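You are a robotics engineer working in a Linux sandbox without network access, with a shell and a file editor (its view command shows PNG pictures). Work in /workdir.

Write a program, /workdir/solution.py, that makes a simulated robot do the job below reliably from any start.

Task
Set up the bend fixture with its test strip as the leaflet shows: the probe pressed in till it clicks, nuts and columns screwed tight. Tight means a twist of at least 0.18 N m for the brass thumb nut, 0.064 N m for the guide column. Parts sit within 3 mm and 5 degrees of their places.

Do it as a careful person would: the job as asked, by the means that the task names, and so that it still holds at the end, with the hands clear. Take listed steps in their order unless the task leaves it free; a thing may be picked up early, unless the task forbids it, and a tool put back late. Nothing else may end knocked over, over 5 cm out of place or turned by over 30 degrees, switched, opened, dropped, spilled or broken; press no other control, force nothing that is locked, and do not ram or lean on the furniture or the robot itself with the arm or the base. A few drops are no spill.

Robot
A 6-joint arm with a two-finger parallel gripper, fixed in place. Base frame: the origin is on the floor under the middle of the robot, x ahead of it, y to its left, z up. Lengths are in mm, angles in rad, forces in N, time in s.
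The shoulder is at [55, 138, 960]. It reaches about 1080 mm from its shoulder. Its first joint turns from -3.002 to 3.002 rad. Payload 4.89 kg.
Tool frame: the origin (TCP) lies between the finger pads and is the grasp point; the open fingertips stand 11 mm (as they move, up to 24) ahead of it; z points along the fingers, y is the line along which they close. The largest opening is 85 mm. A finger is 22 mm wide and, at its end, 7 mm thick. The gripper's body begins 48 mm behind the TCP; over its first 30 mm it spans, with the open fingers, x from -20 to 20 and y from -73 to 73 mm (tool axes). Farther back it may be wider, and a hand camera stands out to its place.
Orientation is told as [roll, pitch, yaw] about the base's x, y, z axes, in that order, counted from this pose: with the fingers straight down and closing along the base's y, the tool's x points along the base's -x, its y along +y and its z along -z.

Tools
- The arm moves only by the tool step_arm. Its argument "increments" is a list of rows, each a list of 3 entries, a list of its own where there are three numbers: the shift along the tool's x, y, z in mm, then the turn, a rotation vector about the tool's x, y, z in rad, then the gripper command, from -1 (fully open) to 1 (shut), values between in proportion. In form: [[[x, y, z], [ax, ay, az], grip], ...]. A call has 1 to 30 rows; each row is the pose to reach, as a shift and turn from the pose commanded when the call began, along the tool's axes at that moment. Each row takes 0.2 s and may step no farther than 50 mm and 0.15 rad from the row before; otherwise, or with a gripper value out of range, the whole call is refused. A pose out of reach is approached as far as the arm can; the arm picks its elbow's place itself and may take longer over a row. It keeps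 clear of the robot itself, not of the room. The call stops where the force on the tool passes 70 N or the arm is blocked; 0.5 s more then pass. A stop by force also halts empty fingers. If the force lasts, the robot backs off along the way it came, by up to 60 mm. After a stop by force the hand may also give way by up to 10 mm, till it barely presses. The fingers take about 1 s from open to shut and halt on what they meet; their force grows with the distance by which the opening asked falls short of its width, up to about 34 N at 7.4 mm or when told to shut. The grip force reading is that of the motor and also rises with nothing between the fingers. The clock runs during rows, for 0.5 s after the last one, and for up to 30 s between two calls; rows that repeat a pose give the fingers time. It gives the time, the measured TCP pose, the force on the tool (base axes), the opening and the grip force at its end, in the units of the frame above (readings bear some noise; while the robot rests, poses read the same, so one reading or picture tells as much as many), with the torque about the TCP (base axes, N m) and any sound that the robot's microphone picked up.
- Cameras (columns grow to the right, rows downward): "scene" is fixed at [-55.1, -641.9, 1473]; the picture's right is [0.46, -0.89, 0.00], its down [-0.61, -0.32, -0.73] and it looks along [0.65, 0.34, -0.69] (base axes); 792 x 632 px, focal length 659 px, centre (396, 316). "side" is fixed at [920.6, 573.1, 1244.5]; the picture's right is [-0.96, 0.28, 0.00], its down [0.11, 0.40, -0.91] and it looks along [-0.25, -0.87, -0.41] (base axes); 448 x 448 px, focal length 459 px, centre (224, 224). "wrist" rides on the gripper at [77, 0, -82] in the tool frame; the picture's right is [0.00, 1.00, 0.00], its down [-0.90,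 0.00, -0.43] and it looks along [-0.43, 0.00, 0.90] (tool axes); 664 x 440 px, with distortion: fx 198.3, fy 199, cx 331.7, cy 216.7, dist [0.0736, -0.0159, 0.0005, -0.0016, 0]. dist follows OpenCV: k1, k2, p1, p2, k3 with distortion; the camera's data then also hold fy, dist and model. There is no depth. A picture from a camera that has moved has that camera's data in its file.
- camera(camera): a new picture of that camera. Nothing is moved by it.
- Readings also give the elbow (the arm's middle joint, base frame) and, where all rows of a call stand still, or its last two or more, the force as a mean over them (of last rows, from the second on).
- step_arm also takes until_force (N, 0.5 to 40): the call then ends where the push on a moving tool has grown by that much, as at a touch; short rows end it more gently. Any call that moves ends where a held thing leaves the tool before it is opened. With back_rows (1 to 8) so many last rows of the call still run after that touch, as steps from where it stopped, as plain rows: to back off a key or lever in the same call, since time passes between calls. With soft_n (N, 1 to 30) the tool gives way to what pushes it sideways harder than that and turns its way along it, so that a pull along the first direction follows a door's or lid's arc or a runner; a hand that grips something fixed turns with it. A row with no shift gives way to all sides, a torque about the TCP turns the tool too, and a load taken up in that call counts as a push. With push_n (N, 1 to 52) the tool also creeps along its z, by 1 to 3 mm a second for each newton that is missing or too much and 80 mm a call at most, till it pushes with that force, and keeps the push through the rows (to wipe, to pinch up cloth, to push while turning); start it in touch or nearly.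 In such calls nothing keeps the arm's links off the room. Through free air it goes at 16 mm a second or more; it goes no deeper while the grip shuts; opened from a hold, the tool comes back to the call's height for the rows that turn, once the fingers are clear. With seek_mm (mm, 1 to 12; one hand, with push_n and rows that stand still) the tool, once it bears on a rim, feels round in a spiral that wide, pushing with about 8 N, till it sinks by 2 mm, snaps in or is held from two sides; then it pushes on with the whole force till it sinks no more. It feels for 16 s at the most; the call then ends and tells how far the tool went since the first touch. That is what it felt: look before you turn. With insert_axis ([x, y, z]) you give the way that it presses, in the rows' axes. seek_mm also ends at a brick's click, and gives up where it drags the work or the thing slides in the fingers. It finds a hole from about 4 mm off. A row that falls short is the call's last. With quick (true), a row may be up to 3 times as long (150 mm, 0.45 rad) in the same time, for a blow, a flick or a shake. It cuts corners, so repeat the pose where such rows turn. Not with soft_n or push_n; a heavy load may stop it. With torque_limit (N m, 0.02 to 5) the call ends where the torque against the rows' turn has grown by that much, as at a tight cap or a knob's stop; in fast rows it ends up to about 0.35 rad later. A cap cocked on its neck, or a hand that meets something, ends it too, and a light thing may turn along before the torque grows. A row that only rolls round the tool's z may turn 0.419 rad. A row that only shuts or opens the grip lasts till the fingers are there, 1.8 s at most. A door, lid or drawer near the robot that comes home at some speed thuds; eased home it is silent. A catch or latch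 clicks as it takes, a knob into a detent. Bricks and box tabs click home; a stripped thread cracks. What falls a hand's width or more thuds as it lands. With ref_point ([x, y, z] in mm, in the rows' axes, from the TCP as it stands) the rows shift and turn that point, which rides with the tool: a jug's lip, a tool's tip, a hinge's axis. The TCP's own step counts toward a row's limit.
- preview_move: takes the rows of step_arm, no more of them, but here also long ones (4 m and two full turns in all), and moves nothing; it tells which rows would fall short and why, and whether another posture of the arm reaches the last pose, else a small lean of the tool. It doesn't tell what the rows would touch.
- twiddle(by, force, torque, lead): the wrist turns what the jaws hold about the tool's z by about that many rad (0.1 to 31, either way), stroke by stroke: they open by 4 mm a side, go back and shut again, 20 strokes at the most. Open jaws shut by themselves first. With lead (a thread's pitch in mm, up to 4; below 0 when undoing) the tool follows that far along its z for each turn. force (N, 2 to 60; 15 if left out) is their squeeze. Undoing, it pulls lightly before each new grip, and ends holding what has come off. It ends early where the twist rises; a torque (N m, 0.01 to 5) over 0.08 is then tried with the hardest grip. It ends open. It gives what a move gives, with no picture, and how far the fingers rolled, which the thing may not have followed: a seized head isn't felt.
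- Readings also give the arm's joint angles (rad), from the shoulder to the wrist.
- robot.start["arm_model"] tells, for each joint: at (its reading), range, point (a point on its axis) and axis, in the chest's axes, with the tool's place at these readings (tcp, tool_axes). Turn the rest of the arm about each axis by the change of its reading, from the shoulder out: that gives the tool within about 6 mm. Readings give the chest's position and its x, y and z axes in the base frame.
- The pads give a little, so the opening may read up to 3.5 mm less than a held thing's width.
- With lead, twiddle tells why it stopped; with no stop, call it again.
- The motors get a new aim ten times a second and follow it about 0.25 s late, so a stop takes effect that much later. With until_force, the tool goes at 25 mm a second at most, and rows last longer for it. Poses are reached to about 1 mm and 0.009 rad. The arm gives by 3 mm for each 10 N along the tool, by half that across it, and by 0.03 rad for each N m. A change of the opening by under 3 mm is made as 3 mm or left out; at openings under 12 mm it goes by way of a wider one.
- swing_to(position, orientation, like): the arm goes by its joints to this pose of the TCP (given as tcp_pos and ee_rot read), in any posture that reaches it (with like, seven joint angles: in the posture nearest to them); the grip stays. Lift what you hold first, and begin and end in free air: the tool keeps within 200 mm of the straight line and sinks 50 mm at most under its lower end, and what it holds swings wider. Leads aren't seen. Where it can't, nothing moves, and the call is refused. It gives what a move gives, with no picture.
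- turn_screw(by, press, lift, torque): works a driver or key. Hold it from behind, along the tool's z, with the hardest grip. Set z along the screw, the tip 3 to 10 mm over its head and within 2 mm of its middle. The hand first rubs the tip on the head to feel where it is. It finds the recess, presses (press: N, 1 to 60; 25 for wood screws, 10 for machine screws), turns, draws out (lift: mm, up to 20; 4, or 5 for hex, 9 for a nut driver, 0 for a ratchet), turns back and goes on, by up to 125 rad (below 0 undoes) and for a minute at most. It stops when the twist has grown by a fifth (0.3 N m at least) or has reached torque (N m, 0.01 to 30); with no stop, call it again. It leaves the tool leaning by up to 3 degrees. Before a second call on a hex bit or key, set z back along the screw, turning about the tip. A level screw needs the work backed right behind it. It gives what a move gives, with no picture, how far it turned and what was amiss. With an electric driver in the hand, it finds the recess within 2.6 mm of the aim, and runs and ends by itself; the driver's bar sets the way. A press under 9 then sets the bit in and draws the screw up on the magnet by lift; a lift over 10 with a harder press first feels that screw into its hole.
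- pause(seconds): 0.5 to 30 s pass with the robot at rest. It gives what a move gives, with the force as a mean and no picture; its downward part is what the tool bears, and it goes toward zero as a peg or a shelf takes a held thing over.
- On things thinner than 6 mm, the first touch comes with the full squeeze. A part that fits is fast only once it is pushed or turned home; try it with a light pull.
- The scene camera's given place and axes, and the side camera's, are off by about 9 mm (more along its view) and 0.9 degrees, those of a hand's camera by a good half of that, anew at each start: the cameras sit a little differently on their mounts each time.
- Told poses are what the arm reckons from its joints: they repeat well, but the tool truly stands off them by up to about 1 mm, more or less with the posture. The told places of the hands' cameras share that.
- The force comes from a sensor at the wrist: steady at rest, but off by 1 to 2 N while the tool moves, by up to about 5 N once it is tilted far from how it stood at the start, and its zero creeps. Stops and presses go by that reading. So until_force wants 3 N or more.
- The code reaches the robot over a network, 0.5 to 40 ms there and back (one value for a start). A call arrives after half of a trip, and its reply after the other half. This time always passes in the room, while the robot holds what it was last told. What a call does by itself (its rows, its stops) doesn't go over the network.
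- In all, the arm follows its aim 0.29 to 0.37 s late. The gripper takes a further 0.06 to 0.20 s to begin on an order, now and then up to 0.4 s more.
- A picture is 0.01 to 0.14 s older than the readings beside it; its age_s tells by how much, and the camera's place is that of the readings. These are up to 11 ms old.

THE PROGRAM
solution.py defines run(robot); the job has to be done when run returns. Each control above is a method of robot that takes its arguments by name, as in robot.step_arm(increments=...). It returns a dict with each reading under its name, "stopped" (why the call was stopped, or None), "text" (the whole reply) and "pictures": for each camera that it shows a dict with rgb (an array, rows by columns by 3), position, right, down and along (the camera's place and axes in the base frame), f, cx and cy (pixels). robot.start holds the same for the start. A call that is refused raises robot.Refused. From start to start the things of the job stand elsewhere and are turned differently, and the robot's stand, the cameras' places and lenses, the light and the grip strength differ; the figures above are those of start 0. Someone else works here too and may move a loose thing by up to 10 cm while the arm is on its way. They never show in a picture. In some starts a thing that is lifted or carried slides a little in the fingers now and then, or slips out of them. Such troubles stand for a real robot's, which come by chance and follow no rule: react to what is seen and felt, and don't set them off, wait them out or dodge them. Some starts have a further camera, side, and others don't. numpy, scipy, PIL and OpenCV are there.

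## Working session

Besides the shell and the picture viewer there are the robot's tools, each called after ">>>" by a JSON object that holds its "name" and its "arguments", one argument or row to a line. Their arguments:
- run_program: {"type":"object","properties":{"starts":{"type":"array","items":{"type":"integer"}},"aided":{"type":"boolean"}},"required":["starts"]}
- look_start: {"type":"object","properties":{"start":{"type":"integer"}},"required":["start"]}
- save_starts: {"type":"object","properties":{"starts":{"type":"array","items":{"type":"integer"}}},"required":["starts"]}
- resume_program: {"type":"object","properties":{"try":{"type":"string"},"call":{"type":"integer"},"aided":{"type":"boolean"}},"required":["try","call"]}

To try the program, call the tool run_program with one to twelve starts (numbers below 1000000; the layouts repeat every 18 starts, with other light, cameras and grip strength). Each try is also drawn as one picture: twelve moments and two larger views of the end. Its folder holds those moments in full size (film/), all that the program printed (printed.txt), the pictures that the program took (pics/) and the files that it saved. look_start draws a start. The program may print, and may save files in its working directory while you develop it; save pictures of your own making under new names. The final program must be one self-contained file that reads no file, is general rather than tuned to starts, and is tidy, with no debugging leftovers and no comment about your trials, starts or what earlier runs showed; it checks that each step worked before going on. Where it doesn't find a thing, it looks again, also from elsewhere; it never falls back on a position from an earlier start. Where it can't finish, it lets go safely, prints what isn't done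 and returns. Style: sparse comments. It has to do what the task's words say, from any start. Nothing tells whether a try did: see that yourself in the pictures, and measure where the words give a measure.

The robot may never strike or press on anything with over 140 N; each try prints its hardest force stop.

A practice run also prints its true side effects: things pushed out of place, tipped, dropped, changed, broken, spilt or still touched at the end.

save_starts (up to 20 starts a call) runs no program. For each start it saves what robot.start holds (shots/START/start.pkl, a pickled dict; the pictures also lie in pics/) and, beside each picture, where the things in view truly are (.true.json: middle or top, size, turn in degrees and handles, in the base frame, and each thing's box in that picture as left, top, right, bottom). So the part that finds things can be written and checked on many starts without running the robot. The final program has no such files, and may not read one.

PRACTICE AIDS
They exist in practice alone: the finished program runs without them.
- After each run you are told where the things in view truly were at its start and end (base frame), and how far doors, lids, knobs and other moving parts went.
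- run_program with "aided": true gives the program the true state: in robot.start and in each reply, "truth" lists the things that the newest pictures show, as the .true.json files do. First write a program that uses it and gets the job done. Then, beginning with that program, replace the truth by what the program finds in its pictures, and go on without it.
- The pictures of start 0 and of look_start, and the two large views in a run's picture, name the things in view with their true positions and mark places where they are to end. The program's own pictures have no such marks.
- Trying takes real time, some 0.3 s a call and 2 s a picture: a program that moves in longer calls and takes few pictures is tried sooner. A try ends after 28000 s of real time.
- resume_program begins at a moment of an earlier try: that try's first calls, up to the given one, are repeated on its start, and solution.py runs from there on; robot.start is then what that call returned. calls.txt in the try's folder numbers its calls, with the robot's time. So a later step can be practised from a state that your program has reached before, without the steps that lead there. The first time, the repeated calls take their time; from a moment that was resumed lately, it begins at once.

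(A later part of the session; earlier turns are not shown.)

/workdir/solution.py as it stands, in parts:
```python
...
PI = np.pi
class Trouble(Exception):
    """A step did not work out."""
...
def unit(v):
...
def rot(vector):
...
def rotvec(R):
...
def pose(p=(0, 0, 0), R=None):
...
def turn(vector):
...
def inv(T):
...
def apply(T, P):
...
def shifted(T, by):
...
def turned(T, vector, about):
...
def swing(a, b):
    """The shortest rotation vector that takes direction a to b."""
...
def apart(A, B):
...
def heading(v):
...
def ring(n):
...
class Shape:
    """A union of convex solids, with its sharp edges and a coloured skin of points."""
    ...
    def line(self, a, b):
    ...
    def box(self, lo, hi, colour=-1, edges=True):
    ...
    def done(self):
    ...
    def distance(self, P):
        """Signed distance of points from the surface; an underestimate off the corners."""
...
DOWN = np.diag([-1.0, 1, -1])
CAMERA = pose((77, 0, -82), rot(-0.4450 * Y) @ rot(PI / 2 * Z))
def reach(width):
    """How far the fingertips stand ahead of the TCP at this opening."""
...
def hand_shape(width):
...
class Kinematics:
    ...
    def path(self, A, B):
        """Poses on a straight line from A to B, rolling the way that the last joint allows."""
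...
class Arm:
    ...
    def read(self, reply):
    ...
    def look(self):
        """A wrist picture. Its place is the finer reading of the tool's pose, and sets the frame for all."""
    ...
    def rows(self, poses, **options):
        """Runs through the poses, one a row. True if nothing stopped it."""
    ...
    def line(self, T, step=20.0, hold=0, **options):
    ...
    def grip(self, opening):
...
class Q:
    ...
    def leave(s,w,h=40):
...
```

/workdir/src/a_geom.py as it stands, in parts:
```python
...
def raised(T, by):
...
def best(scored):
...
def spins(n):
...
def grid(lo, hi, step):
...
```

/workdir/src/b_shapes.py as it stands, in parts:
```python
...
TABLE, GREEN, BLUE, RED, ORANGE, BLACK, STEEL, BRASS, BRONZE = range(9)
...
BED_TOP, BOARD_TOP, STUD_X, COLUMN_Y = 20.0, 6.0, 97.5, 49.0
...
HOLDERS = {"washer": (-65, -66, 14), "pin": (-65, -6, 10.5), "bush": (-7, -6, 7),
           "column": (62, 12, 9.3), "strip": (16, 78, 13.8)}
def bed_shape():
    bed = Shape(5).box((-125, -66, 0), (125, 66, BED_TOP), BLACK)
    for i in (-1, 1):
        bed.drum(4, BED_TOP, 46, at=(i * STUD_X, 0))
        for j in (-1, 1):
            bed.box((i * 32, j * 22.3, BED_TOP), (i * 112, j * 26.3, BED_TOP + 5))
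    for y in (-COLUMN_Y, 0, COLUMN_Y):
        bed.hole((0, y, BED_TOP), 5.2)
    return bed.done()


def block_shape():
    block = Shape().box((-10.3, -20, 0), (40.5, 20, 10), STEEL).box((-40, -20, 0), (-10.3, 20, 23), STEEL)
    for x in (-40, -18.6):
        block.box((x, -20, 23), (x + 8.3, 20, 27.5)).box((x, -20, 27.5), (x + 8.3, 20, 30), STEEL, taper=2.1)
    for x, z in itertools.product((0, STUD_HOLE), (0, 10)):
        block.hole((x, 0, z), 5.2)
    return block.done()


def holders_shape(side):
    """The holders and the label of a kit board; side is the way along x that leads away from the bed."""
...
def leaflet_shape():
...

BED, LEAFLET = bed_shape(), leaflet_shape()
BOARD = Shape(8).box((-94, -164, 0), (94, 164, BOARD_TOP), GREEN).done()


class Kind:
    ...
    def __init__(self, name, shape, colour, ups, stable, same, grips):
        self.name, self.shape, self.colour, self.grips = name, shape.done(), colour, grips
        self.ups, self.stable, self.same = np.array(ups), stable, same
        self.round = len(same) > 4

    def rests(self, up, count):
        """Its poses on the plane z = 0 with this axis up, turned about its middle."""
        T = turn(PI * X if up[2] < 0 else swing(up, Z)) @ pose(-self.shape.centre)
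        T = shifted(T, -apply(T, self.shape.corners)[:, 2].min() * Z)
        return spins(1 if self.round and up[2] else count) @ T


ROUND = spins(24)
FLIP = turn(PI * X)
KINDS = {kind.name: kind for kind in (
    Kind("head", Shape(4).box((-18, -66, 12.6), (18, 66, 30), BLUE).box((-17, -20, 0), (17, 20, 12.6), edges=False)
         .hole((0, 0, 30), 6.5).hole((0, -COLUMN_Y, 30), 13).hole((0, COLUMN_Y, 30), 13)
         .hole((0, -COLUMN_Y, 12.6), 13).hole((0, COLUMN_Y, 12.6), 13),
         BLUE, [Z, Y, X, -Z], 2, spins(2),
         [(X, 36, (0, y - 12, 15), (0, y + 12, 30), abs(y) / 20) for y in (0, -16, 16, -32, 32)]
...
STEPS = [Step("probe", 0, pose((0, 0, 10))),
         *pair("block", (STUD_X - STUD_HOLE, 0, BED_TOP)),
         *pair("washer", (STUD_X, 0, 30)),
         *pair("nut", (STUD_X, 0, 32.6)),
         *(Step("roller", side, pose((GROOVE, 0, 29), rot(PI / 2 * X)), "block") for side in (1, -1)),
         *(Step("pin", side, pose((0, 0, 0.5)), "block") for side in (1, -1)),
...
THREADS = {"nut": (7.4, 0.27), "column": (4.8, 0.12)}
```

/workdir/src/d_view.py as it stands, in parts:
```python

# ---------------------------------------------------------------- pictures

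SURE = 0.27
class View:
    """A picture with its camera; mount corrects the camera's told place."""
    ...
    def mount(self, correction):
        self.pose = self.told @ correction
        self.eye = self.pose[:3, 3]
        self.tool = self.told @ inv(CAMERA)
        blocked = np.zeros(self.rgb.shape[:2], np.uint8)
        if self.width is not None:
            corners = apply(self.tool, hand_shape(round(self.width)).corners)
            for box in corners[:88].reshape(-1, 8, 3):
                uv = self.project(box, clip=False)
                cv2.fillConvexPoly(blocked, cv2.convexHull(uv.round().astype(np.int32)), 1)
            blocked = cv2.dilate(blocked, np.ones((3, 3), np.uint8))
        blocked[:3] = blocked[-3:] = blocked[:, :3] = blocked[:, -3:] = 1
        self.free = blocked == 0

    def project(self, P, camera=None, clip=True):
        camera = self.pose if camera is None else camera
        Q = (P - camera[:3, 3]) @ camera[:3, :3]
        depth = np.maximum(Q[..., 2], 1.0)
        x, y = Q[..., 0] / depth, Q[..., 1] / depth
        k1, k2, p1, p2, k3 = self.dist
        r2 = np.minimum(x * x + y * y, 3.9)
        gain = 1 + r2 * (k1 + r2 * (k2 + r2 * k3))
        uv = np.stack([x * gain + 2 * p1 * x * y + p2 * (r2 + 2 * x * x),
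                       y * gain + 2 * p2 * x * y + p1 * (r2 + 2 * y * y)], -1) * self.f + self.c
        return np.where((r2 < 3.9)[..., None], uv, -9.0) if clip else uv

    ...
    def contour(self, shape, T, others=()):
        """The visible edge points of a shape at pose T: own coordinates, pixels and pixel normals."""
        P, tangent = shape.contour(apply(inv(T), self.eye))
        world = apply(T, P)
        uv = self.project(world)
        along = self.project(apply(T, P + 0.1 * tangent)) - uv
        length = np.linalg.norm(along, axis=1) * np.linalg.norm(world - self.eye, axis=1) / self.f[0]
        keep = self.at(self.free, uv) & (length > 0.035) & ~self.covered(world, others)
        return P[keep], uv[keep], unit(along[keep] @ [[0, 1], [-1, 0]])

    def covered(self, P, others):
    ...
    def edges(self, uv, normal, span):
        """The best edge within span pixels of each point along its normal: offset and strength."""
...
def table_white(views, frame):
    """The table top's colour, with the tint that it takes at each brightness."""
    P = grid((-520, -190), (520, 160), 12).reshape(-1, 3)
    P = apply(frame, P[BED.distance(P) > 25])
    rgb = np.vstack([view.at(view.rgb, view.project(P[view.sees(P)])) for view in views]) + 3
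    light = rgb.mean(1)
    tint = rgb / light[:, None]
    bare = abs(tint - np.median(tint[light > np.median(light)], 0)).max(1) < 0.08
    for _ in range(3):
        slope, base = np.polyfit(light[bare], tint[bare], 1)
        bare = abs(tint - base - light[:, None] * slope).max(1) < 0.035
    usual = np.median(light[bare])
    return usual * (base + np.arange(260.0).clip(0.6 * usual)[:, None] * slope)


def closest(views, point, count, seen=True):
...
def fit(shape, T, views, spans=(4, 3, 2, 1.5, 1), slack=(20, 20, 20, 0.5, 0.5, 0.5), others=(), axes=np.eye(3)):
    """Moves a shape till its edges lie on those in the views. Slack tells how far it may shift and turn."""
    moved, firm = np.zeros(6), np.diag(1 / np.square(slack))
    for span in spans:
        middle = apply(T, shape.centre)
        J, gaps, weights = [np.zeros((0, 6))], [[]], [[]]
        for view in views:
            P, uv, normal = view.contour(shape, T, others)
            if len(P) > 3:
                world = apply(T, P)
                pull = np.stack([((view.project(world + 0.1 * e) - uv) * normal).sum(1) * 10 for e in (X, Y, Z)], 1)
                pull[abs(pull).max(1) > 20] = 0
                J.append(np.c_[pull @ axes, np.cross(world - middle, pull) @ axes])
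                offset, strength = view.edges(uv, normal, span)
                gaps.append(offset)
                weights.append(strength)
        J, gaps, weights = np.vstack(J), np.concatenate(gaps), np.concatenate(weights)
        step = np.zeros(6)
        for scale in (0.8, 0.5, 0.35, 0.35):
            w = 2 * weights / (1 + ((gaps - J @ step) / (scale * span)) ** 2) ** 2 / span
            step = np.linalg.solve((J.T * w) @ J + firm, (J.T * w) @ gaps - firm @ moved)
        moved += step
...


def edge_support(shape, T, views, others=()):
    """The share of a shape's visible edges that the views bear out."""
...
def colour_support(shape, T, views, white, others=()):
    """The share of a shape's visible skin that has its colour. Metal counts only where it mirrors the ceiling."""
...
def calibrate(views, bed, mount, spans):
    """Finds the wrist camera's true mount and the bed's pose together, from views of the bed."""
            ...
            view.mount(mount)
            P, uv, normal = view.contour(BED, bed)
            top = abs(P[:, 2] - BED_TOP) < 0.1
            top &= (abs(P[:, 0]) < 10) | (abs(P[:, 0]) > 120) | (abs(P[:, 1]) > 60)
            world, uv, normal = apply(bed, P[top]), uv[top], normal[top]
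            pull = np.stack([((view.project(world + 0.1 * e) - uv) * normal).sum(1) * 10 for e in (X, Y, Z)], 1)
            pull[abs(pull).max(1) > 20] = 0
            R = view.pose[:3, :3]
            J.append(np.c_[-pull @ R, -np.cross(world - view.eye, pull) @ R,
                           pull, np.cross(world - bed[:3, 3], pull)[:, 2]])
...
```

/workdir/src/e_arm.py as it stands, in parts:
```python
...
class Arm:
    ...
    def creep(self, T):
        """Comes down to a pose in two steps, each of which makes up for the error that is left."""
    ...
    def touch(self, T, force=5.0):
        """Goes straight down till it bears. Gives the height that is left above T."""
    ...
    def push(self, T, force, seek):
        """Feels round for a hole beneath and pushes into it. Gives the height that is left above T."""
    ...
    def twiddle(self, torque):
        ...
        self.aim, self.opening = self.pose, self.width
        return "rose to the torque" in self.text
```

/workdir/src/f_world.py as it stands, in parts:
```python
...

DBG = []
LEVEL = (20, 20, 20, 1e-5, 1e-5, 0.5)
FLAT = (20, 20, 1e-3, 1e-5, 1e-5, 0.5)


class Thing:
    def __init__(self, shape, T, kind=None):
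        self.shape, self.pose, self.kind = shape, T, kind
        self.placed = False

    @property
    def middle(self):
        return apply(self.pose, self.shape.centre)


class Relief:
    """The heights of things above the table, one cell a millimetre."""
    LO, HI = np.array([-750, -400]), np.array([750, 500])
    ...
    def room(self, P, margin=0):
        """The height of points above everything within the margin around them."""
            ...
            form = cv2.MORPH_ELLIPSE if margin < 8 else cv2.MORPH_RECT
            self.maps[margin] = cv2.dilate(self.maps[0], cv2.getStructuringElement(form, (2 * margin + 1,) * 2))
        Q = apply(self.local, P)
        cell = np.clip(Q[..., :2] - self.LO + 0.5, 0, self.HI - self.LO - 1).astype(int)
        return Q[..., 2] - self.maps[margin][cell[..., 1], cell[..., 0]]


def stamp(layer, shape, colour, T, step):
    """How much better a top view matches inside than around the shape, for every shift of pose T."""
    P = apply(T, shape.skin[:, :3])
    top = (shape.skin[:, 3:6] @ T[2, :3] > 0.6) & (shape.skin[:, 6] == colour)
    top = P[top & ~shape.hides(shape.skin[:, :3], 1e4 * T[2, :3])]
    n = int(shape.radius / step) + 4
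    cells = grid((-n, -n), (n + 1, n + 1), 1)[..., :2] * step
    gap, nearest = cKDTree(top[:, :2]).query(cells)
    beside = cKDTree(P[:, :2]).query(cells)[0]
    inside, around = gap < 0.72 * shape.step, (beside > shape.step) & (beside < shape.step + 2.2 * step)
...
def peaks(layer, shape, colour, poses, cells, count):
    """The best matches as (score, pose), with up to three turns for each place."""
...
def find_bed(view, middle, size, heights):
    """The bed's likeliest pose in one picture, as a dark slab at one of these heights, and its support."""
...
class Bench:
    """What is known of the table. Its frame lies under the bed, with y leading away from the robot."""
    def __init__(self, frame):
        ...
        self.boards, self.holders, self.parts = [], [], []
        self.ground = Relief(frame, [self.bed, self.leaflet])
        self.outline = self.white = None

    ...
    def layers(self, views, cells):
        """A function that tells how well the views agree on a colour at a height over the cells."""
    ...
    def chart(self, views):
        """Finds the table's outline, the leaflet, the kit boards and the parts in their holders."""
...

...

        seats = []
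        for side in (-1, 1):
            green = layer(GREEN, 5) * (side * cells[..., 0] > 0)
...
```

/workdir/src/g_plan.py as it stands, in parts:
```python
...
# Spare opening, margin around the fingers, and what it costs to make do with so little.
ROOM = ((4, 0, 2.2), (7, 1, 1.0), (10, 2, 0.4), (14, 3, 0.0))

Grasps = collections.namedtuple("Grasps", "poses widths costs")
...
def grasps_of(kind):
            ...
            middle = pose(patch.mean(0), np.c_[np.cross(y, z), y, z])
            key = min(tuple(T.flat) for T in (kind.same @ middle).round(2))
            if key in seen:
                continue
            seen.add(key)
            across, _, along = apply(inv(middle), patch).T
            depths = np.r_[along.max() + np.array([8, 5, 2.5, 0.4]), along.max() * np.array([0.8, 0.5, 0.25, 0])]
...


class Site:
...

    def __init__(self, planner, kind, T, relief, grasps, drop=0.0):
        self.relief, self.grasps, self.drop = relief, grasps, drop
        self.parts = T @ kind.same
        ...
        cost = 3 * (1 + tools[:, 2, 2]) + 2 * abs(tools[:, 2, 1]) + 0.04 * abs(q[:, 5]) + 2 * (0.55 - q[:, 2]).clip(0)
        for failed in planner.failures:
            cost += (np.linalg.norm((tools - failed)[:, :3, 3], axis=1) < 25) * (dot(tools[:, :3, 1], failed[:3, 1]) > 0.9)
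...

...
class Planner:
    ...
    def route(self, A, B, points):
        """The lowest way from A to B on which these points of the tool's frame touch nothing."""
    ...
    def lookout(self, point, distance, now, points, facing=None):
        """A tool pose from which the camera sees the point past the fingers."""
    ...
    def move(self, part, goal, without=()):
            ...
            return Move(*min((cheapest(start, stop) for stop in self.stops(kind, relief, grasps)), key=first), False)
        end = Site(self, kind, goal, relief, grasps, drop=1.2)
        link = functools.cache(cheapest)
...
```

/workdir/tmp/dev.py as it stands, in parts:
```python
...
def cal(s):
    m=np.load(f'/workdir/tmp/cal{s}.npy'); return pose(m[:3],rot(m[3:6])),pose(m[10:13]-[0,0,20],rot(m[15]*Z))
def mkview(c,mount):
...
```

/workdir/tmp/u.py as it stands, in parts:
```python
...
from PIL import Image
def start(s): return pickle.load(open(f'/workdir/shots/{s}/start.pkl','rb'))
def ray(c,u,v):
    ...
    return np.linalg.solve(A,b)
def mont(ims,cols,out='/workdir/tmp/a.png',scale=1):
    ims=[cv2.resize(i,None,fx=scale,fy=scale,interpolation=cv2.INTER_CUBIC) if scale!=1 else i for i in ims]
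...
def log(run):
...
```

```bash
cd /workdir; python3 - <<'E'
p='/workdir/src/g_plan.py'; s=open(p).read()
s=s.replace("ROOM = ((4, 0, 2.2), (7, 1, 1.0), (10, 2, 0.4), (14, 3, 0.0))","ROOM = ((4, 0, 3.2), (7, 1, 1.4), (10, 2, 0.5), (14, 3, 0.0))")
s=s.replace("def __init__(self, planner, kind, T, relief, grasps, drop=0.0):\n        self.relief, self.grasps, self.drop = relief, grasps, drop","def __init__(self, planner, kind, T, relief, grasps, final=False):\n        self.relief, self.grasps, self.drop = relief, grasps, 1.2 * final")
s=s.replace("        for failed in planner.failures:","        cost += 0.6 * final * (tools[:, 2, 2] > -0.999)\n        for failed in planner.failures:")
s=s.replace("grasps, drop=1.2)","grasps, final=True)")
s=s.replace('''            key = min(tuple(T.flat) for T in (kind.same @ middle).round(2))
            if key in seen:
                continue
            seen.add(key)
''','''            if kind.key(middle) in seen:
                continue
            seen.add(kind.key(middle))
''')
open(p,'w').write(s)

p='/workdir/src/b_shapes.py'; s=open(p).read()
s=s.replace('''        self.round = len(same) > 4
''','''        self.round = len(same) > 4
        size = np.ptp(shape.corners, axis=0)
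        turns = [turned(np.eye(4), vector, shape.centre) for vector in Rotation.create_group("O").as_rotvec()]
        self.lookalikes = list({self.key(inv(T)): T for T in turns if np.allclose(abs(T[:3, :3]) @ size, size, 0.35)}.values())

    def key(self, T):
        """Equal for poses in its frame that its symmetry makes alike."""
        return min(tuple(S.flat) for S in (self.same @ T).round(2))

    def miss(self, A, B):
        """The distance and the angle between two of its poses."""
        turns = inv(A) @ B @ self.same
        cosines = turns[:, 2, 2] if self.round else (np.trace(turns, axis1=1, axis2=2) - 2) / 2
        return np.linalg.norm(apply(A - B, self.shape.centre)), np.arccos(min(1.0, cosines.max()))
''')
s=s.replace('''    bed = Shape(5).box((-125, -66, 0), (125, 66, BED_TOP), BLACK)
''','''    bed = Shape(5).box((-125, -66, 0), (125, 66, BED_TOP), BLACK)
''')
s=s.replace('''def block_shape():''','''def bed_face_shape():
    """The bed with only its most exact edges: the outline and the holes of its top."""
    face = bed_shape()
    x, y, z = abs(face.edges[:, :3]).T
    face.edges, face.rounds = face.edges[(z == BED_TOP) & ((x < 10) | (x > 120) | (y > 60))], face.rounds[:0]
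    return face


def block_shape():''')
s=s.replace("BED, LEAFLET = bed_shape(), leaflet_shape()","BED, BED_FACE, LEAFLET = bed_shape(), bed_face_shape(), leaflet_shape()")
s=s.replace('''GREEN).done()
''','''GREEN).done()
UNCHARTED = Shape(200).box((200, -400, 0), (750, 500, 120)).box((-200, -400, 0), (-750, 500, 120))
''')
open(p,'w').write(s)

p='/workdir/src/d_view.py'; s=open(p).read()
s=s.replace('''            P, uv, normal = view.contour(BED, bed)
            top = abs(P[:, 2] - BED_TOP) < 0.1
            top &= (abs(P[:, 0]) < 10) | (abs(P[:, 0]) > 120) | (abs(P[:, 1]) > 60)
            world, uv, normal = apply(bed, P[top]), uv[top], normal[top]
            pull = np.stack([((view.project(world + 0.1 * e) - uv) * normal).sum(1) * 10 for e in (X, Y, Z)], 1)
            pull[abs(pull).max(1) > 20] = 0
            R = view.pose[:3, :3]
''','''            world, uv, normal = view.contour(BED_FACE, bed)
            pull, R = view.pull(world, uv, normal), view.pose[:3, :3]
''')
s=s.replace('''            P, uv, normal = view.contour(shape, T, others)
            if len(P) > 3:
                world = apply(T, P)
                pull = np.stack([((view.project(world + 0.1 * e) - uv) * normal).sum(1) * 10 for e in (X, Y, Z)], 1)
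                pull[abs(pull).max(1) > 20] = 0
''','''            world, uv, normal = view.contour(shape, T, others)
            if len(world) > 3:
                pull = view.pull(world, uv, normal)
''')
s=s.replace('''at pose T: own coordinates, pixels and pixel normals."""''','''at pose T, with their pixels and the normals in the picture."""''')
s=s.replace('''        return P[keep], uv[keep], unit(along[keep] @ [[0, 1], [-1, 0]])
''','''        return world[keep], uv[keep], unit(along[keep] @ [[0, 1], [-1, 0]])

    def pull(self, P, uv, normal):
        """By how many pixels edge points move along their normals for a millimetre along each axis."""
        pull = np.stack([dot(self.project(P + 0.1 * e) - uv, normal) * 10 for e in (X, Y, Z)], 1)
        return pull * (abs(pull).max(1, keepdims=True) < 20)
''')
s=s.replace('''        self.pose = self.told @ correction
        self.eye = self.pose[:3, 3]
''','''        self.pose = self.told @ correction
''')
s=s.replace('''    def project(self, P, camera=None, clip=True):
        camera = self.pose if camera is None else camera
        Q = (P - camera[:3, 3]) @ camera[:3, :3]
''','''    @property
    def eye(self):
        return self.pose[:3, 3]

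    def project(self, P, clip=True):
        Q = (P - self.eye) @ self.pose[:3, :3]
''')
open(p,'w').write(s)

p='/workdir/src/f_world.py'; s=open(p).read()
s=s.replace('''DBG = []
LEVEL = (20, 20, 20, 1e-5, 1e-5, 0.5)
FLAT = (20, 20, 1e-3, 1e-5, 1e-5, 0.5)
''','''DBG = []  #D
FLAT = (20, 20, 1e-3, 1e-5, 1e-5, 0.5)
SEATED = (20, 20, 0.3, 0.01, 0.01, 0.5)
''')
s=s.replace('''    def __init__(self, shape, T, kind=None):
        self.shape, self.pose, self.kind = shape, T, kind
        self.placed = False
''','''    def __init__(self, shape, T, kind=None, in_holder=False):
        self.shape, self.pose, self.kind = shape, T, kind
        self.in_holder, self.placed = in_holder, False
''')
s=s.replace('''            self.maps[margin] = cv2.dilate(self.maps[0], cv2.getStructuringElement(form, (2 * margin + 1,) * 2))
''','''            change = cv2.dilate if margin > 0 else cv2.erode
            self.maps[margin] = change(self.maps[0], cv2.getStructuringElement(form, (2 * abs(margin) + 1,) * 2))
''')
s=s.replace('''        return Q[..., 2] - self.maps[margin][cell[..., 1], cell[..., 0]]
''','''        return Q[..., 2] - self.maps[margin][cell[..., 1], cell[..., 0]]

    def settle(self, shape, T):
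        """The pose in which a shape comes to rest when let down from T."""
        P = apply(T, shape.points)
        middle = P[:len(shape.skin)].mean(0)
        P = P[P[:, 2] < middle[2] + 1]
        slopes = grid((-0.32, -0.32), (0.33, 0.33), 0.02).reshape(-1, 3)
        lifts = (slopes @ (middle - P).T - self.room(P, -1)).max(1)
        k = np.argmin(lifts + np.linalg.norm(slopes, axis=1))
        return raised(turned(T, np.cross(slopes[k], Z), middle), lifts[k])
''')
s=s.replace("self.ground = Relief(frame, [self.bed, self.leaflet])\n","self.ground = Relief(frame, [self.bed, self.leaflet, Thing(UNCHARTED, frame)])\n        self.letdowns = []\n")
a=s.index("        seats = []\n"); 
s=s[:a]+'''        seats, self.boards, self.holders = [], [], []
        self.parts = [part for part in self.parts if part.placed]
        for side in (-1, 1):
            green = layer(GREEN, 5) * (side * cells[..., 0] > 0)
            for _, T in peaks(lambda _: green, BOARD, GREEN, spins(48)[np.arange(-12, 12)], cells, 1):
                T = self.frame @ T
                T = fit(BOARD, T, closest(views, T[:3, 3], 6), (8, 6, 4, 3, 2, 1.5), FLAT)
                self.boards.append(Thing(BOARD, T))
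                self.holders.append(Thing(holders_shape(side), T))
                seats += [(KINDS[name], T @ pose((side * x, y, z))) for name, (x, y, z) in HOLDERS.items()]
        self.ground = Relief(self.frame, [self.bed, self.leaflet] + self.boards + self.holders)
        for kind, T in seats:
            near = closest(views, T[:3, 3], 4)
            found = fit(kind.shape, T, near, (3, 2, 1.5, 1), FLAT, self.others())
            if self.score(kind, found, near, self.others()) > SURE and apart(T, found)[0] < 5:
                self.parts.append(Thing(kind.shape, found, kind, in_holder=True))

    def register(self, view, held=()):
        """Ties a view to the bed. Gives the bed's shift as the arm reckons it in that posture."""
        seen = fit(BED_FACE, self.frame, [view], (3, 2, 1.5, 1, 1), (2, 2, 1, 1e-5, 1e-5, 0.01),
                   self.others(self.bed) + list(held))
        view.pose = self.frame @ inv(seen) @ view.pose
        return seen @ inv(self.frame)

    def score(self, kind, T, views, others):
        """How well the views bear out a part at this pose, from 0 to 1. A place where it was not to be had counts less."""
        colour = colour_support(kind.shape, T, views, self.white, others)
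        doubt = sum(name == kind.name and np.linalg.norm(apply(T, kind.shape.centre) - point) < 6
                    for name, point in self.letdowns)
        return edge_support(kind.shape, T, views, others) * min(1.0, 0.2 + 1.2 * colour) * 0.75 ** doubt

    def refine(self, kind, T, views, others, relief):
        """Fits a part, as resting on what is known unless the views speak against it. Gives score and pose."""
        shape = kind.shape
        free = fit(shape, T, views, others=others)
        up = max(np.vstack([kind.ups @ S[:3, :3] for S in kind.same]), key=lambda u: u @ free[2, :3])
        if kind.round and abs(up[2]) < 0.5:
            up = unit(free[2, :3] * (1, 1, 0))
        level = turned(free, swing(free[:3, :3] @ up, Z), apply(free, shape.centre))
        resting = fit(shape, relief.settle(shape, level), views, (3, 2, 1.5, 1), FLAT, others)
        sunk = -np.percentile(relief.room(apply(free, shape.skin[:, :3])), 1)
        doubt = 0.05 + 0.03 * max(0, abs(sunk) - 1.5)
        return best([(self.score(kind, resting, views, others), resting),
                     (self.score(kind, free, views, others) - doubt, free)])

    def review(self, part, views):
        """Fits a loose part anew, also in the poses that it may have been mistaken for. Gives its score."""
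        kind, others = part.kind, self.others(part)
        if part.in_holder:
            part.pose = fit(kind.shape, part.pose, views, slack=SEATED, others=others)
            return self.score(kind, part.pose, views, others)
        relief = self.relief([other for other in self.parts if not other.placed])
        fits = [self.refine(kind, part.pose @ T, views, others, relief) for T in kind.lookalikes]
        DBG.append(sorted([round(float(f[0]), 2) for f in fits if kind.miss(f[1], best(fits)[1])[1] > 0.5])[-1:])  #D
        score, part.pose = best(fits)
        return score

    def search(self, names, views, around=None, size=170):
        """Looks for loose parts, on the whole table or around a point; adds and gives those found."""
        middle = None if around is None else apply(inv(self.frame), around)[:2]
        cells = grid((-660, -260), (660, 360), 3) if around is None else grid(middle - size, middle + size, 2.5)
        known = self.relief([part for part in self.parts if not part.placed])
        cells[..., 2] = ndimage.median_filter(-known.room(apply(self.frame, cells)), 9)
        layer, found = self.layers(views, cells), []
        for kind in (kind for name, kind in KINDS.items() for _ in range(names.count(name))):
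            steel = kind.colour in (STEEL, BLACK)
            alike = [self.leaflet] + [self.bed] * steel + self.holders * (kind.name in ("roller", "washer"))
            cover = Relief(self.frame, alike + [part for part in self.parts if steel or not part.placed])
            vacant = (cover.room(apply(self.frame, cells * (1, 1, 0)), 2) > -1) & (cells[..., 1] > self.outline[0, 1])
            fits = []
            for i, up in enumerate(kind.ups):
                for match, T in peaks(lambda level: layer(kind.colour, level) * vacant,
                                      kind.shape, kind.colour, kind.rests(up, 24), cells, 4 if i else 10):
                    T = known.settle(kind.shape, self.frame @ T)
                    near = closest(views, apply(T, kind.shape.centre), 4)
                    score, T = self.refine(kind, T, near, self.others(), known)
                    DBG.append((kind.name, match, score, T))  #D
                    if score > SURE and not self.taken(kind.shape, T):
                        fits.append((score + 0.3 * match - 0.03 * (i > 0), T))
            if fits:
                part = Thing(kind.shape, best(fits)[1], kind)
                self.review(part, closest(views, part.middle, 4))
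                self.parts.append(part)
                found.append(part)
        return found

    def taken(self, shape, T):
        P = apply(T, shape.skin[:, :3] - 1.2 * shape.skin[:, 3:6])
        return any(np.mean(part.shape.distance(apply(inv(part.pose), P)) < 0) > 0.12 for part in self.parts)

    def missing(self):
        wanted = collections.Counter(step.name for step in STEPS)
        return list((wanted - collections.Counter(part.kind.name for part in self.parts)).elements())

'''
open(p,'w').write(s)
E
cat > src/h_job.py <<'E'

# ---------------------------------------------------------------- the job

class Fitter:
    def __init__(self, robot):
        self.robot, self.arm = robot, Arm(robot)
        self.bench = self.planner = None
        self.held = self.hold = None
        self.fitted = {}

    # Moving and looking

    def outline(self):
        """Points of the hand and its load, in the tool's frame."""
        widths = {round(self.arm.width)} | (set() if self.held else {round(self.arm.opening)})
        load = [apply(self.hold, self.held.shape.points)] if self.held else []
        return np.vstack([hand_shape(width).points for width in widths] + load)

    def go(self, T):
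        self.arm.aim = self.arm.pose
        if not self.arm.rows(self.planner.route(self.arm.aim, T, self.outline())):
            raise Trouble("the arm was stopped on its way")

    def look_at(self, point, distance, facing=None):
        T = self.planner.lookout(point, distance, self.arm.pose, self.outline(), facing)
        if T is None:
            return []
        self.go(T)
        return [self.arm.look()]

    def look_round(self, point, distance, radius, count):
        R = rot((heading(self.arm.pose[:3, 3] - point) + 0.5) * Z)
        return [view for way in ring(count) for view in self.look_at(point + radius * R @ way, distance)]

    def sightings(self):
        """Guesses at the bed's pose: from the fixed cameras first, then from the wrist, high up."""
        start = self.arm.pose
        middle, heights = np.array([600, -100]), range(680, 830, 35)
        for camera in sorted(set(self.robot.start["pictures"]) - {"wrist"}):
            yield find_bed(View(self.robot.start["pictures"][camera]), middle, 650, heights)
        for angle in (-0.6, -1.1, 0, 0.6):
            T = turned(start, angle * Z, self.arm.kinematics.base)
            self.arm.line(raised(self.arm.aim, T[2, 3] - self.arm.aim[2, 3]))
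            self.arm.rows(self.arm.kinematics.path(self.arm.aim, T))
            yield find_bed(self.arm.look(), T[:3, 3], 450, heights)

    def adopt(self, bed):
        if bed[:2, 1] @ bed[:2, 3] < 0:
            bed = bed @ turn(PI * Z)
        self.bench = Bench(bed)
        self.planner = Planner(self.arm.kinematics, self.bench)
        return bed

    def find_bench(self):
        """Finds the bed, and on it the wrist camera's true mount."""
        arm = self.arm
        for support, bed in self.sightings():
            if support < SURE:
                continue
            bed = self.adopt(bed)
            arm.opening = 0
            self.go(bed @ pose((0, -20, 230), rot(PI / 2 * Z) @ DOWN))
            views = [arm.look()]
            support, bed = find_bed(views[0], bed[:3, 3], 250, bed[2, 3] + np.array([-25, 0, 25]))
            if support < SURE:
                continue
            bed = self.adopt(bed)
            for yaw, tilt in ((0, 0.45), (-1.57, 0), (-2.3, 0), (0, 0), (0, -0.45), (1.57, 0), (2.3, 0)):
                R = rot((PI / 2 + yaw) * Z) @ DOWN @ rot(tilt * X)
                self.go(bed @ pose(BED_TOP * Z - R @ (10, 0, 90), R))
                views.append(arm.look())
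            mount, bed = calibrate(views, bed, np.eye(4), (16, 12, 9, 6, 4, 3, 2, 1.5, 1, 1))
            note("mount", mount[:3, 3], np.degrees(rotvec(mount)), bed[:3, 3], edge_support(BED_FACE, bed, views))  #D
            if edge_support(BED_FACE, bed, views) > 0.5:
                arm.mount = mount
                self.adopt(bed)
                return
        raise Trouble("the bed was not found")

    def survey(self):
        """Looks over the whole table and finds the parts that are not yet fitted."""
        bench, views = self.bench, []
        self.arm.opening = 0
        tag("survey")  #D
        jitter = np.random.default_rng(len(self.arm.offsets)).uniform(-25, 25, 2) * (bench.white is not None)
        for x, y in [(x, -105) for x in range(480, -481, -160)] + [(x, 105) for x in range(-560, 561, 160)]:
            views += self.look_at(apply(bench.frame, (*jitter + (x, y), 0)), 265, heading(-bench.frame[:3, 0]))
        bench.chart(views)
        bench.search(bench.missing(), views)
        note("survey", len(views), "missing", bench.missing())  #D

    def source(self, name, goal):
        """A loose part of this kind, with fresh close views of it."""
        bench = self.bench
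        for _ in range(4):
            loose = [part for part in bench.parts if part.kind.name == name and not part.placed]
            if not loose:
                self.survey()
                continue
            part = min(loose, key=lambda part: np.linalg.norm(part.middle - goal[:3, 3]))
            tag("inspect " + name)  #D
            views = self.look_round(part.middle, 165, 45, 2)
            was = part.pose  #D
            score = bench.review(part, views)
            note("inspect", name, round(score, 2), DBG[-1] * (not part.in_holder), miss(part, was))  #D
            if score > SURE:
                return part, views
            bench.parts.remove(part)
            tag("seek " + name)  #D
            bench.search([name], views + self.look_round(part.middle, 230, 100, 4), part.middle)
        raise Trouble(f"no {name} was found")

    # Handling

    def pick(self, part, move, views):
        """Grips a part and lifts it free."""
        arm, bench, take = self.arm, self.bench, move.take
        grasp = inv(part.pose) @ take.tool
        top = apply(part.pose, part.shape.corners)[:, 2].max()
        height = np.clip(top + 12 - apply(take.tool, hand_shape(take.opening).fingers)[:, 2].min(), 30, 70)
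        back = height * unit(Z - take.tool[2, 1] * take.tool[:3, 1])
        arm.opening = take.opening
        tag("pick " + part.kind.name, part=part.pose)  #D
        self.go(shifted(take.tool, back))
        view, was = arm.look(), part.pose
        before = edge_support(part.shape, was, views, bench.others(part))
        part.pose = fit(part.shape, was, views + [view], (3, 2, 1.5, 1), SEATED, bench.others(part))
        now = edge_support(part.shape, part.pose, [view], bench.others(part))
        note("hover", round(before, 2), round(now, 2), miss(part, was))  #D
        if now < 0.45 * before:
            raise Trouble(f"the {part.kind.name} is no longer where it was")
        tool = part.pose @ grasp
        arm.creep(shifted(tool, back - 6 * Z))
        if not arm.line(tool, 4, until_force=8) and apart(arm.pose, tool)[0] > 2:
            self.planner.failures.append(tool)
            raise Trouble(f"the fingers met something by the {part.kind.name}")
        width = arm.grip(0)
        tag("grip " + part.kind.name, part=part.pose)  #D
        view = arm.look()
        note("width", width, "off", (inv(tool) @ arm.pose)[:3, 3])  #D
        if abs(width - take.width) > 3:
            self.planner.failures.append(tool)
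            bench.letdowns.append((part.kind.name, part.middle))
            arm.grip(max(take.opening, min(85.0, width + 6)))
            raise Trouble(f"the fingers did not close on the {part.kind.name} as they should")
        hold = inv(arm.pose) @ tool @ inv(take.tool) @ take.part
        self.held, self.hold = part, shifted(hold, -(inv(arm.pose) @ tool)[1, 3] * Y)
        bench.parts.remove(part)
        part.in_holder = False
        if not arm.line(raised(arm.aim, min(70, self.depth(part, part.pose) + 12)), 6):
            raise Trouble(f"the {part.kind.name} did not come along")

    def depth(self, part, T):
        """How far a part at this pose has to rise to be free."""
        return max(0.0, -self.bench.relief([part]).room(apply(T, part.shape.points), 6).min())

    def check_hold(self, view):
        """Follows a part that has slid in the fingers."""
        shape, T = self.held.shape, view.tool @ self.hold
        slid = fit(shape, T, [view], (6, 4, 3, 2, 1.5, 1), (3, 0.2, 3, 0.003, 0.1, 0.003), axes=view.tool[:3, :3])
        supports = [edge_support(shape, each, [view]) for each in (T, slid)]
        note("hold", np.array(supports), apply(inv(view.tool) @ slid - self.hold, shape.centre), np.degrees(rotvec(inv(view.tool) @ slid @ inv(self.hold))[1]).round(1))  #D
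        if supports[1] > supports[0] + 0.2:
            self.hold = inv(view.tool) @ slid

    def bring(self, target, final):
        """Carries the held part to just above a pose; gives the tool's pose when it is there."""
        arm, part = self.arm, self.held
        depth = self.depth(part, target)
        self.go(raised(target, depth + 16) @ inv(self.hold))
        tag("bring " + part.kind.name, hold=self.hold, target=target)  #D
        view = arm.look()
        self.check_hold(view)
        if final:
            drift = self.bench.register(view, [(part.shape, view.tool @ self.hold)])
            note("drift", (drift @ target - target)[:3, 3])  #D
            target = drift @ target
        tool = target @ inv(self.hold)
        arm.creep(raised(tool, depth + 5))
        return tool

    def seat(self, tool, above=0.0):
        """Lowers the held part till it is no more than this far above its home."""
        left = self.arm.touch(raised(tool, above))
        note("touch", round(left, 1))  #D
        for force in (8, 8, 20):
            if left > 2.5 and self.arm.width > 5:
                left = self.arm.push(raised(tool, above), force, 3)
                note("seek", round(left, 1))  #D
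        if left > 2.5 or self.arm.width < 5:
            raise Trouble(f"the {self.held.kind.name} did not go in")

    def press(self, tool):
        """Presses the held probe in till it clicks."""
        left = self.arm.touch(tool)
        note("touch", round(left, 1))  #D
        for force in (30, 50):
            left = self.arm.push(tool, force, 3)
            note("press", force, round(left, 1))  #D
            if "snap" in self.arm.text.partition("heard")[2]:
                return
        raise Trouble("the probe did not click")

    def release(self, opening):
        part = self.held
        part.pose, self.held = self.arm.pose @ self.hold, None
        self.bench.parts.append(part)
        self.arm.grip(opening)

    def screw(self, part, home):
        """Screws a part that stands on its thread down tight."""
        arm, (above, torque) = self.arm, THREADS[part.kind.name]
        _, width, lo, _, _ = part.kind.grips[0]

        def grip_pose(left):
            R = rot(heading(-arm.pose[:3, 0]) * Z) @ DOWN
            return pose(apply(home, lo) + (left + reach(width) + 0.5) * Z, R)

        if apart(arm.pose, grip_pose(above))[1] > 0.05:
            arm.line(raised(arm.aim, 35), 8)
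            self.go(raised(grip_pose(above), 35))
            tag("regrip")  #D
            arm.look()  #D
            arm.creep(raised(grip_pose(above), 28))
            if arm.touch(raised(grip_pose(above), 6)) > 0:
                raise Trouble(f"the {part.kind.name} does not stand straight")
        for _ in range(5):
            arm.creep(grip_pose(above))
            height = arm.pose[2, 3]
            if arm.twiddle(torque):
                return
            above = max(0.0, above - 2.5)
        raise Trouble(f"the {part.kind.name} did not get tight")

    def verify(self, part, goal):
        """Looks whether a part is in its place, and where the parts next to it now are."""
        bench = self.bench
        tag("verify " + part.kind.name, target=goal)  #D
        views = self.look_round(apply(goal, part.shape.centre), 150, 45, 2)
        part.pose = goal
        for view in views:
            bench.register(view)
        for each in [part] + [other for (name, _), other in self.fitted.items() if name in ("block", "head")]:
            if np.linalg.norm(each.middle - part.middle) < 60:
                each.pose = fit(each.shape, each.pose, views, slack=(2, 2, 1, 0.02, 0.02, 0.05), others=bench.others(each))
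        score = bench.score(part.kind, part.pose, views, bench.others(part))
        note("verify", part.kind.name, round(score, 2), round(edge_support(part.shape, part.pose, views, bench.others(part)), 2), apply(inv(bench.frame) @ (part.pose - goal), part.shape.centre), miss(part, goal))  #D

    def fit_part(self, step):
        """Takes one part to its place, by way of the table if it needs another grasp."""
        goal = (self.fitted[step.parent, step.side].pose if step.parent else self.bench.frame) @ step.place
        for _ in range(5):
            part, views = self.source(step.name, goal)
            move = self.planner.move(part, goal)
            if np.isinf(move.cost):
                self.bench.letdowns.append((step.name, part.middle))
                raise Trouble(f"there is no way to grasp the {step.name}")
            note("move", round(move.cost, 1), move.final, tilt(move.take.tool), tilt(move.leave.tool), move.take.opening)  #D
            self.pick(part, move, views)
            tool = self.bring(move.leave.part, move.final)
            if move.final:
                break
            left = self.arm.touch(tool)
            note("set down", round(left, 1))  #D
            self.release(move.leave.opening)
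            self.arm.line(raised(self.arm.aim, 25), 8)
        else:
            raise Trouble(f"the {step.name} could not be turned the right way")
        home = tool @ self.hold
        if step.name == "probe":
            self.press(tool)
        else:
            self.seat(tool, THREADS.get(step.name, [0])[0])
        self.release(move.leave.opening)
        if step.name in THREADS:
            self.screw(part, home)
        self.arm.line(raised(self.arm.aim, 30), 8)
        self.verify(part, goal)
        part.placed = True
        self.fitted[step.name, step.side] = part

    def recover(self):
        """Gets the hand empty and clear after a mishap."""
        arm, part = self.arm, self.held
        arm.aim = arm.pose
        if part and arm.width < 5:
            self.release(30)
            part.pose = self.bench.relief([part]).settle(part.shape, part.pose)
        elif part:
            arm.line(raised(arm.aim, self.depth(part, arm.pose @ self.hold) + 10), 6, until_force=30)
            grasp = Grasps(inv(self.hold)[None], np.array([arm.width]), np.zeros(1))
            stops = self.planner.stops(part.kind, self.bench.relief(), grasp)
            _, stance = min(map(cheapest, stops), key=first)
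            T = arm.pose @ self.hold
            T = shifted(T, apply(stops[0].parts[0] - T, part.shape.centre))
            T = raised(T, self.bench.frame[2, 3] - apply(T, part.shape.corners)[:, 2].min())
            arm.touch(self.bring(stance.part if stance else T, False))
            self.release(arm.width + 14)
        arm.line(raised(arm.aim, 30), 8)

    def work(self):
        self.find_bench()
        self.survey()
        for step in STEPS:
            note("== STEP", step.name, step.side)  #D
            for attempts_left in range(5, -1, -1):
                try:
                    self.fit_part(step)
                    break
                except Trouble as trouble:
                    if not attempts_left:
                        raise
                    print(f"Trying again: {trouble}.")
                    self.recover()
        self.go(self.bench.frame @ pose((0, -80, 300), rot(PI / 2 * Z) @ DOWN))


def run(robot):
    fitter = Fitter(robot)
    try:
        fitter.work()
        print("The bend fixture is set up.")
    except (Trouble, robot.Refused) as trouble:
        left = [step.name for step in STEPS if (step.name, step.side) not in fitter.fitted]
        print(f"Stopped: {trouble}. Not fitted: {', '.join(left)}.")
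        fitter.recover()
E
cat > src/y_log.py <<'E'


import pickle, time, traceback
np.set_printoptions(suppress=True, linewidth=200, precision=2)
KIND={'bend fixture bed':'bed','support block':'block','thick washer':'washer','support roller':'roller','stop pin':'pin','bronze bush':'bush','brass test strip':'strip','loading head':'head','load pad':'pad','deflection probe':'probe','brass thumb nut':'nut','guide column':'column'}
class Rec:
    def __init__(s,r): s.r=r; s.start=r.start; s.Refused=r.Refused; s.log=[]; s.last=r.start; s.tag='cal'; s.extra={}; s.n=0; s.lines=[]; s.F=None
    def __getattr__(s,name):
        def f(**kw):
            out=getattr(s.r,name)(**kw); s.n+=1
            if name=='camera':
                c=dict(out['pictures'][kw['camera']]); c.update(s.extra); c.update(tag=s.tag,n=s.n,cam=kw['camera'],read={k:v for k,v in s.last.items() if k not in('pictures','truth')},truth=out.get('truth'))
                c['png']=cv2.imencode('.png',c.pop('rgb'))[1]
                B=s.F.bench; c['mount']=s.F.arm.mount
                if B: c['bench']=dict(frame=B.frame,leaflet=B.leaflet.pose,boards=[b.pose for b in B.boards],white=B.white,outline=B.outline,parts=[(p.kind.name,p.pose,p.in_holder,p.placed) for p in B.parts])
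                s.log.append(c)
            elif name!='preview_move':
                s.last=out
                o={k:v for k,v in kw.items() if k not in('increments','insert_axis')}
                extra=[l for l in out['text'].split('\n') if l.split(':')[0] not in('t','tcp_pos','ee_rot','force','mean force','wrist_torque','grip_width','gripper_force','joint angles','elbow','chest position','chest axes') and not l.startswith('joints allow')]
                if extra or name=='twiddle' or 'push_n' in o or np.linalg.norm(out['force'])>9: s.lines.append(f"      #{s.n} t{out['t']} {name} {o} p{out['tcp_pos']} F{out.get('mean force',out['force'])} M{out['wrist_torque']} w{out['grip_width']} "+' | '.join(extra).replace('; the commanded pose is now the measured one',''))
            return out
        return f
def note(*a): REC.lines.append(f"{REC.n} t{REC.last['t']:.0f} "+' '.join(str(x) for x in a))
def tag(t,**kw): REC.tag=t; REC.extra=kw
def miss(part,T): d,a=part.kind.miss(part.pose,T); return f'{d:.1f}mm {np.degrees(a):.1f}deg'
def tilt(T): return round(float(np.degrees(np.arccos(min(1,-T[2,2])))))
_print=print
def print(*a): note('!!',*a); _print(f"t{REC.last['t']:.0f}",*a)
_run=run; _init=Fitter.__init__
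def _i(s,r): _init(s,r); r.F=s
Fitter.__init__=_i
def run(robot):
    global REC
    REC=Rec(robot)
    try: _run(REC)
    except Exception: print(traceback.format_exc()[-700:])
    finally:
        pickle.dump(REC.log,open('log.pkl','wb')); open('notes.txt','w').write('\n'.join(REC.lines)+'\n')
E
cat > mk.sh <<'E'
#!/bin/bash
# dev build: ./mk.sh [extra script]; final build: ./mk.sh final
cd /workdir
if [ "$1" = final ]; then cat src/[a-w]_*.py | grep -v '#D$' > solution.py; else cat src/[a-w]_*.py src/y_log.py $1 > solution.py; fi
python3 -m py_compile solution.py
E
cat > tmp/s1.py <<'E'
_ALL=STEPS
def _work(self):
    self.find_bench(); self.survey()
    for step in [s for s in STEPS if (s.name,s.side) in (('probe',0),('column',1))]:
        note('== STEP',step.name)
        if step.name=='column':
            c=[p for p in self.bench.parts if p.kind.name=='column']; min(c,key=lambda p:np.linalg.norm(p.middle[:2])).placed=True
        try: self.fit_part(step)
        except Trouble as t: print(t); self.recover()
Fitter.work=_work
E
./mk.sh tmp/s1.py; df -h /workdir | tail -1; du -sh runs
cat > tmp/fake.py <<'E'
# dry run with a kinematic stand-in and flat-shaded pictures, only to catch crashes
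import sys,pickle,time
sys.path.insert(0,'/workdir'); sys.path.insert(0,'/workdir/tmp')
import solution as S
from solution import *
from builtins import print
import u
s=int(sys.argv[1]);st=u.start(s);parts,fr,out=pickle.load(open(f'/workdir/tmp/w{s}.pkl','rb'))
m=np.load(f'/workdir/tmp/cal{s}.npy');bed=pose(m[10:13]-[0,0,20],rot(m[15]*Z))
COL={-1:(150,150,170),GREEN:(70,140,115),BLUE:(40,100,180),RED:(200,50,45),ORANGE:(210,120,40),BLACK:(45,45,52),STEEL:(140,140,155),BRASS:(180,150,40),BRONZE:(160,100,45)}
W=[[BOARD,fr[1],GREEN],[BOARD,fr[2],GREEN],[BED,bed,BLACK]]+[[KINDS[n].shape,T,KINDS[n].colour] for n,T in parts]
class R:
    Refused=KeyError;start=st
    def __init__(s): s.T=pose(st['tcp_pos'],DOWN);s.w=85;s.t=0;s.h=None
    def rep(s,text=''): return dict(t=s.t,tcp_pos=s.T[:3,3].round(1).tolist(),ee_rot=Rotation.from_matrix(s.T[:3,:3]@DOWN).as_euler('xyz'),force=[0,0,0],wrist_torque=[0,0,0],grip_width=s.w,text=text or 't: 0',stopped=None)
    def twiddle(s,**k):
        s.last[1]=raised(s.last[1],-3); return s.rep('rose to the torque')
    def step_arm(s,increments,**k):
        T0=p=s.T
        for a,b,g in increments:
            T=T0@pose(a,rot(b));d=apart(p,T);assert d[0]<=50 and d[1]<=.15,d;p=T
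        s.T=T;s.t+=.5+.2*len(increments);w=(1-g)*42.5
        if s.h: s.h[0][1]=s.T@s.h[1]
        if w<1 and s.w>5 and not s.h:
            for o in W[3:]:
                P=apply(inv(s.T)@o[1],o[0].points);P=P[(abs(P[:,0])<11)&(P[:,2]<24)&(P[:,2]>-14)&(abs(P[:,1])<s.w/2)]
                if len(P): s.h=(o,inv(s.T)@o[1]);s.w=np.ptp(P[:,1]);s.last=o
        if w>1 and s.h: s.h[0][1]=raised(s.h[0][1],3.5);s.h=None
        if not s.h: s.w=w
        return s.rep('heard: snap' if 'push_n' in k else '')
    def camera(s,camera):
        C=s.T@CAMERA;c=dict(st['pictures']['wrist']);c.update(position=C[:3,3],right=C[:3,0],down=C[:3,1],along=C[:3,2]);v=View(c)
        im=np.zeros((1320,1992,3),np.uint8);im[:]=(190,185,165)
        for sh,T,col in W[:3]+sorted(W[3:],key=lambda o:o[1][2,3]):
            i=0
            for a,b in zip(sh.starts,sh.starts[1:]+[len(sh.planes)]):
                n=8 if b-a<8 else 32;P=apply(T,sh.corners[i:i+n]);i+=n
                uv=v.project(P,clip=False)
                if (apply(inv(C),P)[:,2]>5).all(): cv2.fillConvexPoly(im,cv2.convexHull((uv*3+1).round().astype(np.int32)),[x*(1-.07*(i//8%3)) for x in COL[col]])
        c['rgb']=cv2.resize(im,(664,440),interpolation=cv2.INTER_AREA);return dict(pictures=dict(wrist=c))
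t=time.time();S.run(R());print(time.time()-t)
E
cd tmp; OMP_NUM_THREADS=1 python3 fake.py 4; cat notes.txt | cut -c1-200 | tail -30
```

```text
/dev/vda        252G  2.5G   79G   4% /
1003M	runs
t88 Stopped: the bed was not found. Not fitted: probe, block, block, washer, washer, nut, nut, roller, roller, pin, pin, strip, column, column, head, bush, bush, pad.
16.267799854278564
16 t21 mount [-0.08  1.45  1.05] [ 0.37 -0.01  0.12] [ 766.03 -278.5   741.54] 0.46781548639339254
32 t41 mount [0.03 1.05 0.85] [ 0.25 -0.   -0.07] [ 766.09 -278.47  741.71] 0.4626201802148538
57 t80 mount [-1.42  1.72  1.05] [ 0.42  0.41 -0.4 ] [ 766.01 -278.41  741.67] 0.47941030135079804
62 t88 !! Stopped: the bed was not found. Not fitted: probe, block, block, washer, washer, nut, nut, roller, roller, pin, pin, strip, column, column, head, bush, bush, pad.
```

```bash
cd /workdir; sed -i 's/if edge_support(BED_FACE, bed, views) > 0.5:/if edge_support(BED_FACE, bed, views) > 0.4:/' src/h_job.py; ./mk.sh tmp/s1.py; cd tmp; OMP_NUM_THREADS=1 python3 fake.py 4; cat notes.txt | cut -c1-200 | tail -40
```

```text
t51                   ~~~~~~~~~~~^^
  File "/workdir/solution.py", line 1282, in survey
    bench.chart(views)
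    ~~~~~~~~~~~^^^^^^^
  File "/workdir/solution.py", line 937, in chart
    self.white = table_white(views, self.frame)
                 ~~~~~~~~~~~^^^^^^^^^^^^^^^^^^^
  File "/workdir/solution.py", line 569, in table_white
    slope, base = np.polyfit(light[bare], tint[bare], 1)
                  ~~~~~~~~~~^^^^^^^^^^^^^^^^^^^^^^^^^^^^
    raise TypeError("expected non-empty vector for x")
TypeError: expected non-empty vector for x

5.828489542007446
16 t21 mount [-0.08  1.45  1.05] [ 0.37 -0.01  0.12] [ 766.03 -278.5   741.54] 0.46781548639339254
46 t51 !!                   ~~~~~~~~~~~^^
  File "/workdir/solution.py", line 1282, in survey
    bench.chart(views)
    ~~~~~~~~~~~^^^^^^^
  File "/workdir/solution.py", line 937, in chart
    self.white = table_white(views, self.frame)
                 ~~~~~~~~~~~^^^^^^^^^^^^^^^^^^^
  File "/workdir/solution.py", line 569, in table_white
    slope, base = np.polyfit(light[bare], tint[bare], 1)
                  ~~~~~~~~~~^^^^^^^^^^^^^^^^^^^^^^^^^^^^
    raise TypeError("expected non-empty vector for x")
TypeError: expected non-empty vector for x
numpy/_core/fromnumeric.py:3860: RuntimeWarning: Mean of empty slice.
  return _methods._mean(a, axis=axis, dtype=dtype,
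numpy/_core/_methods.py:136: RuntimeWarning: invalid value encountered in divide
  ret = um.true_divide(
```

```bash
cd /workdir; sed -i 's/tint\[light > np.median(light)\]/tint[light >= np.median(light)]/' src/d_view.py; sed -i "s/c\['rgb'\]=cv2.resize(im,(664,440),interpolation=cv2.INTER_AREA)/c['rgb']=cv2.resize(im,(664,440),interpolation=cv2.INTER_AREA)+np.random.randint(0,4,(440,664,3)).astype(np.uint8)/" tmp/fake.py; ./mk.sh tmp/s1.py; cd tmp; OMP_NUM_THREADS=1 python3 fake.py 4 >/dev/null; cat notes.txt | cut -c1-200 | tail -40
```

```text
16 t21 mount [-0.07  1.45  1.04] [ 0.37 -0.01  0.13] [ 766.02 -278.5   741.53] 0.47087261572908323
46 t51 survey 15 missing ['roller', 'roller', 'pad']
46 t51 == STEP probe
50 t58 inspect probe 0.64 [0.39] 2.6mm 1.3deg
50 t58 move 3.4 True 38 53 34
52 t62 hover 0.64 0.59 0.3mm 0.2deg
57 t66 width 20.19993413904863 off [-0.02 -0.   -0.06]
60 t72 hold [0.37 0.74] [-0.76  0.09 -0.24] 0.9
60 t72 drift [ 1.73  0.66 -0.28]
63 t76 touch -3.5
      #64 t77.00000000000003 step_arm {'push_n': 30, 'seek_mm': 3} p[751.0, -273.4, 780.6] F[0, 0, 0] M[0, 0, 0] w20.19993413904863 heard: snap
64 t77 press 30 -3.5
70 t82 verify probe 0.68 0.68 [-2.09  0.77 -0.03] 2.2mm 0.3deg
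70 t82 == STEP column
74 t87 inspect column 0.68 [] 1.1mm 0.2deg
74 t87 move 1.2 True 22 23 30
76 t88 hover 0.68 0.76 0.4mm 0.1deg
81 t93 width 15.956554497780424 off [ 0.01 -0.02 -0.01]
84 t98 hold [0.71 0.76] [ 0.93 -0.04 -1.21] -1.1
84 t98 drift [ 0.9   0.2  -1.18]
87 t101 touch -3.6
      #97 t111.40000000000005 twiddle {'by': 25, 'force': 15, 'torque': 0.12, 'lead': 1.25} p[801.5, -313.0, 863.7] F[0, 0, 0] M[0, 0, 0] w30.000000000000004 rose to the torque
102 t116 verify column 0.79 0.79 [-0.29  0.12  1.25] 1.3mm 0.1deg
102 t116 !! The bend fixture is set up.
```

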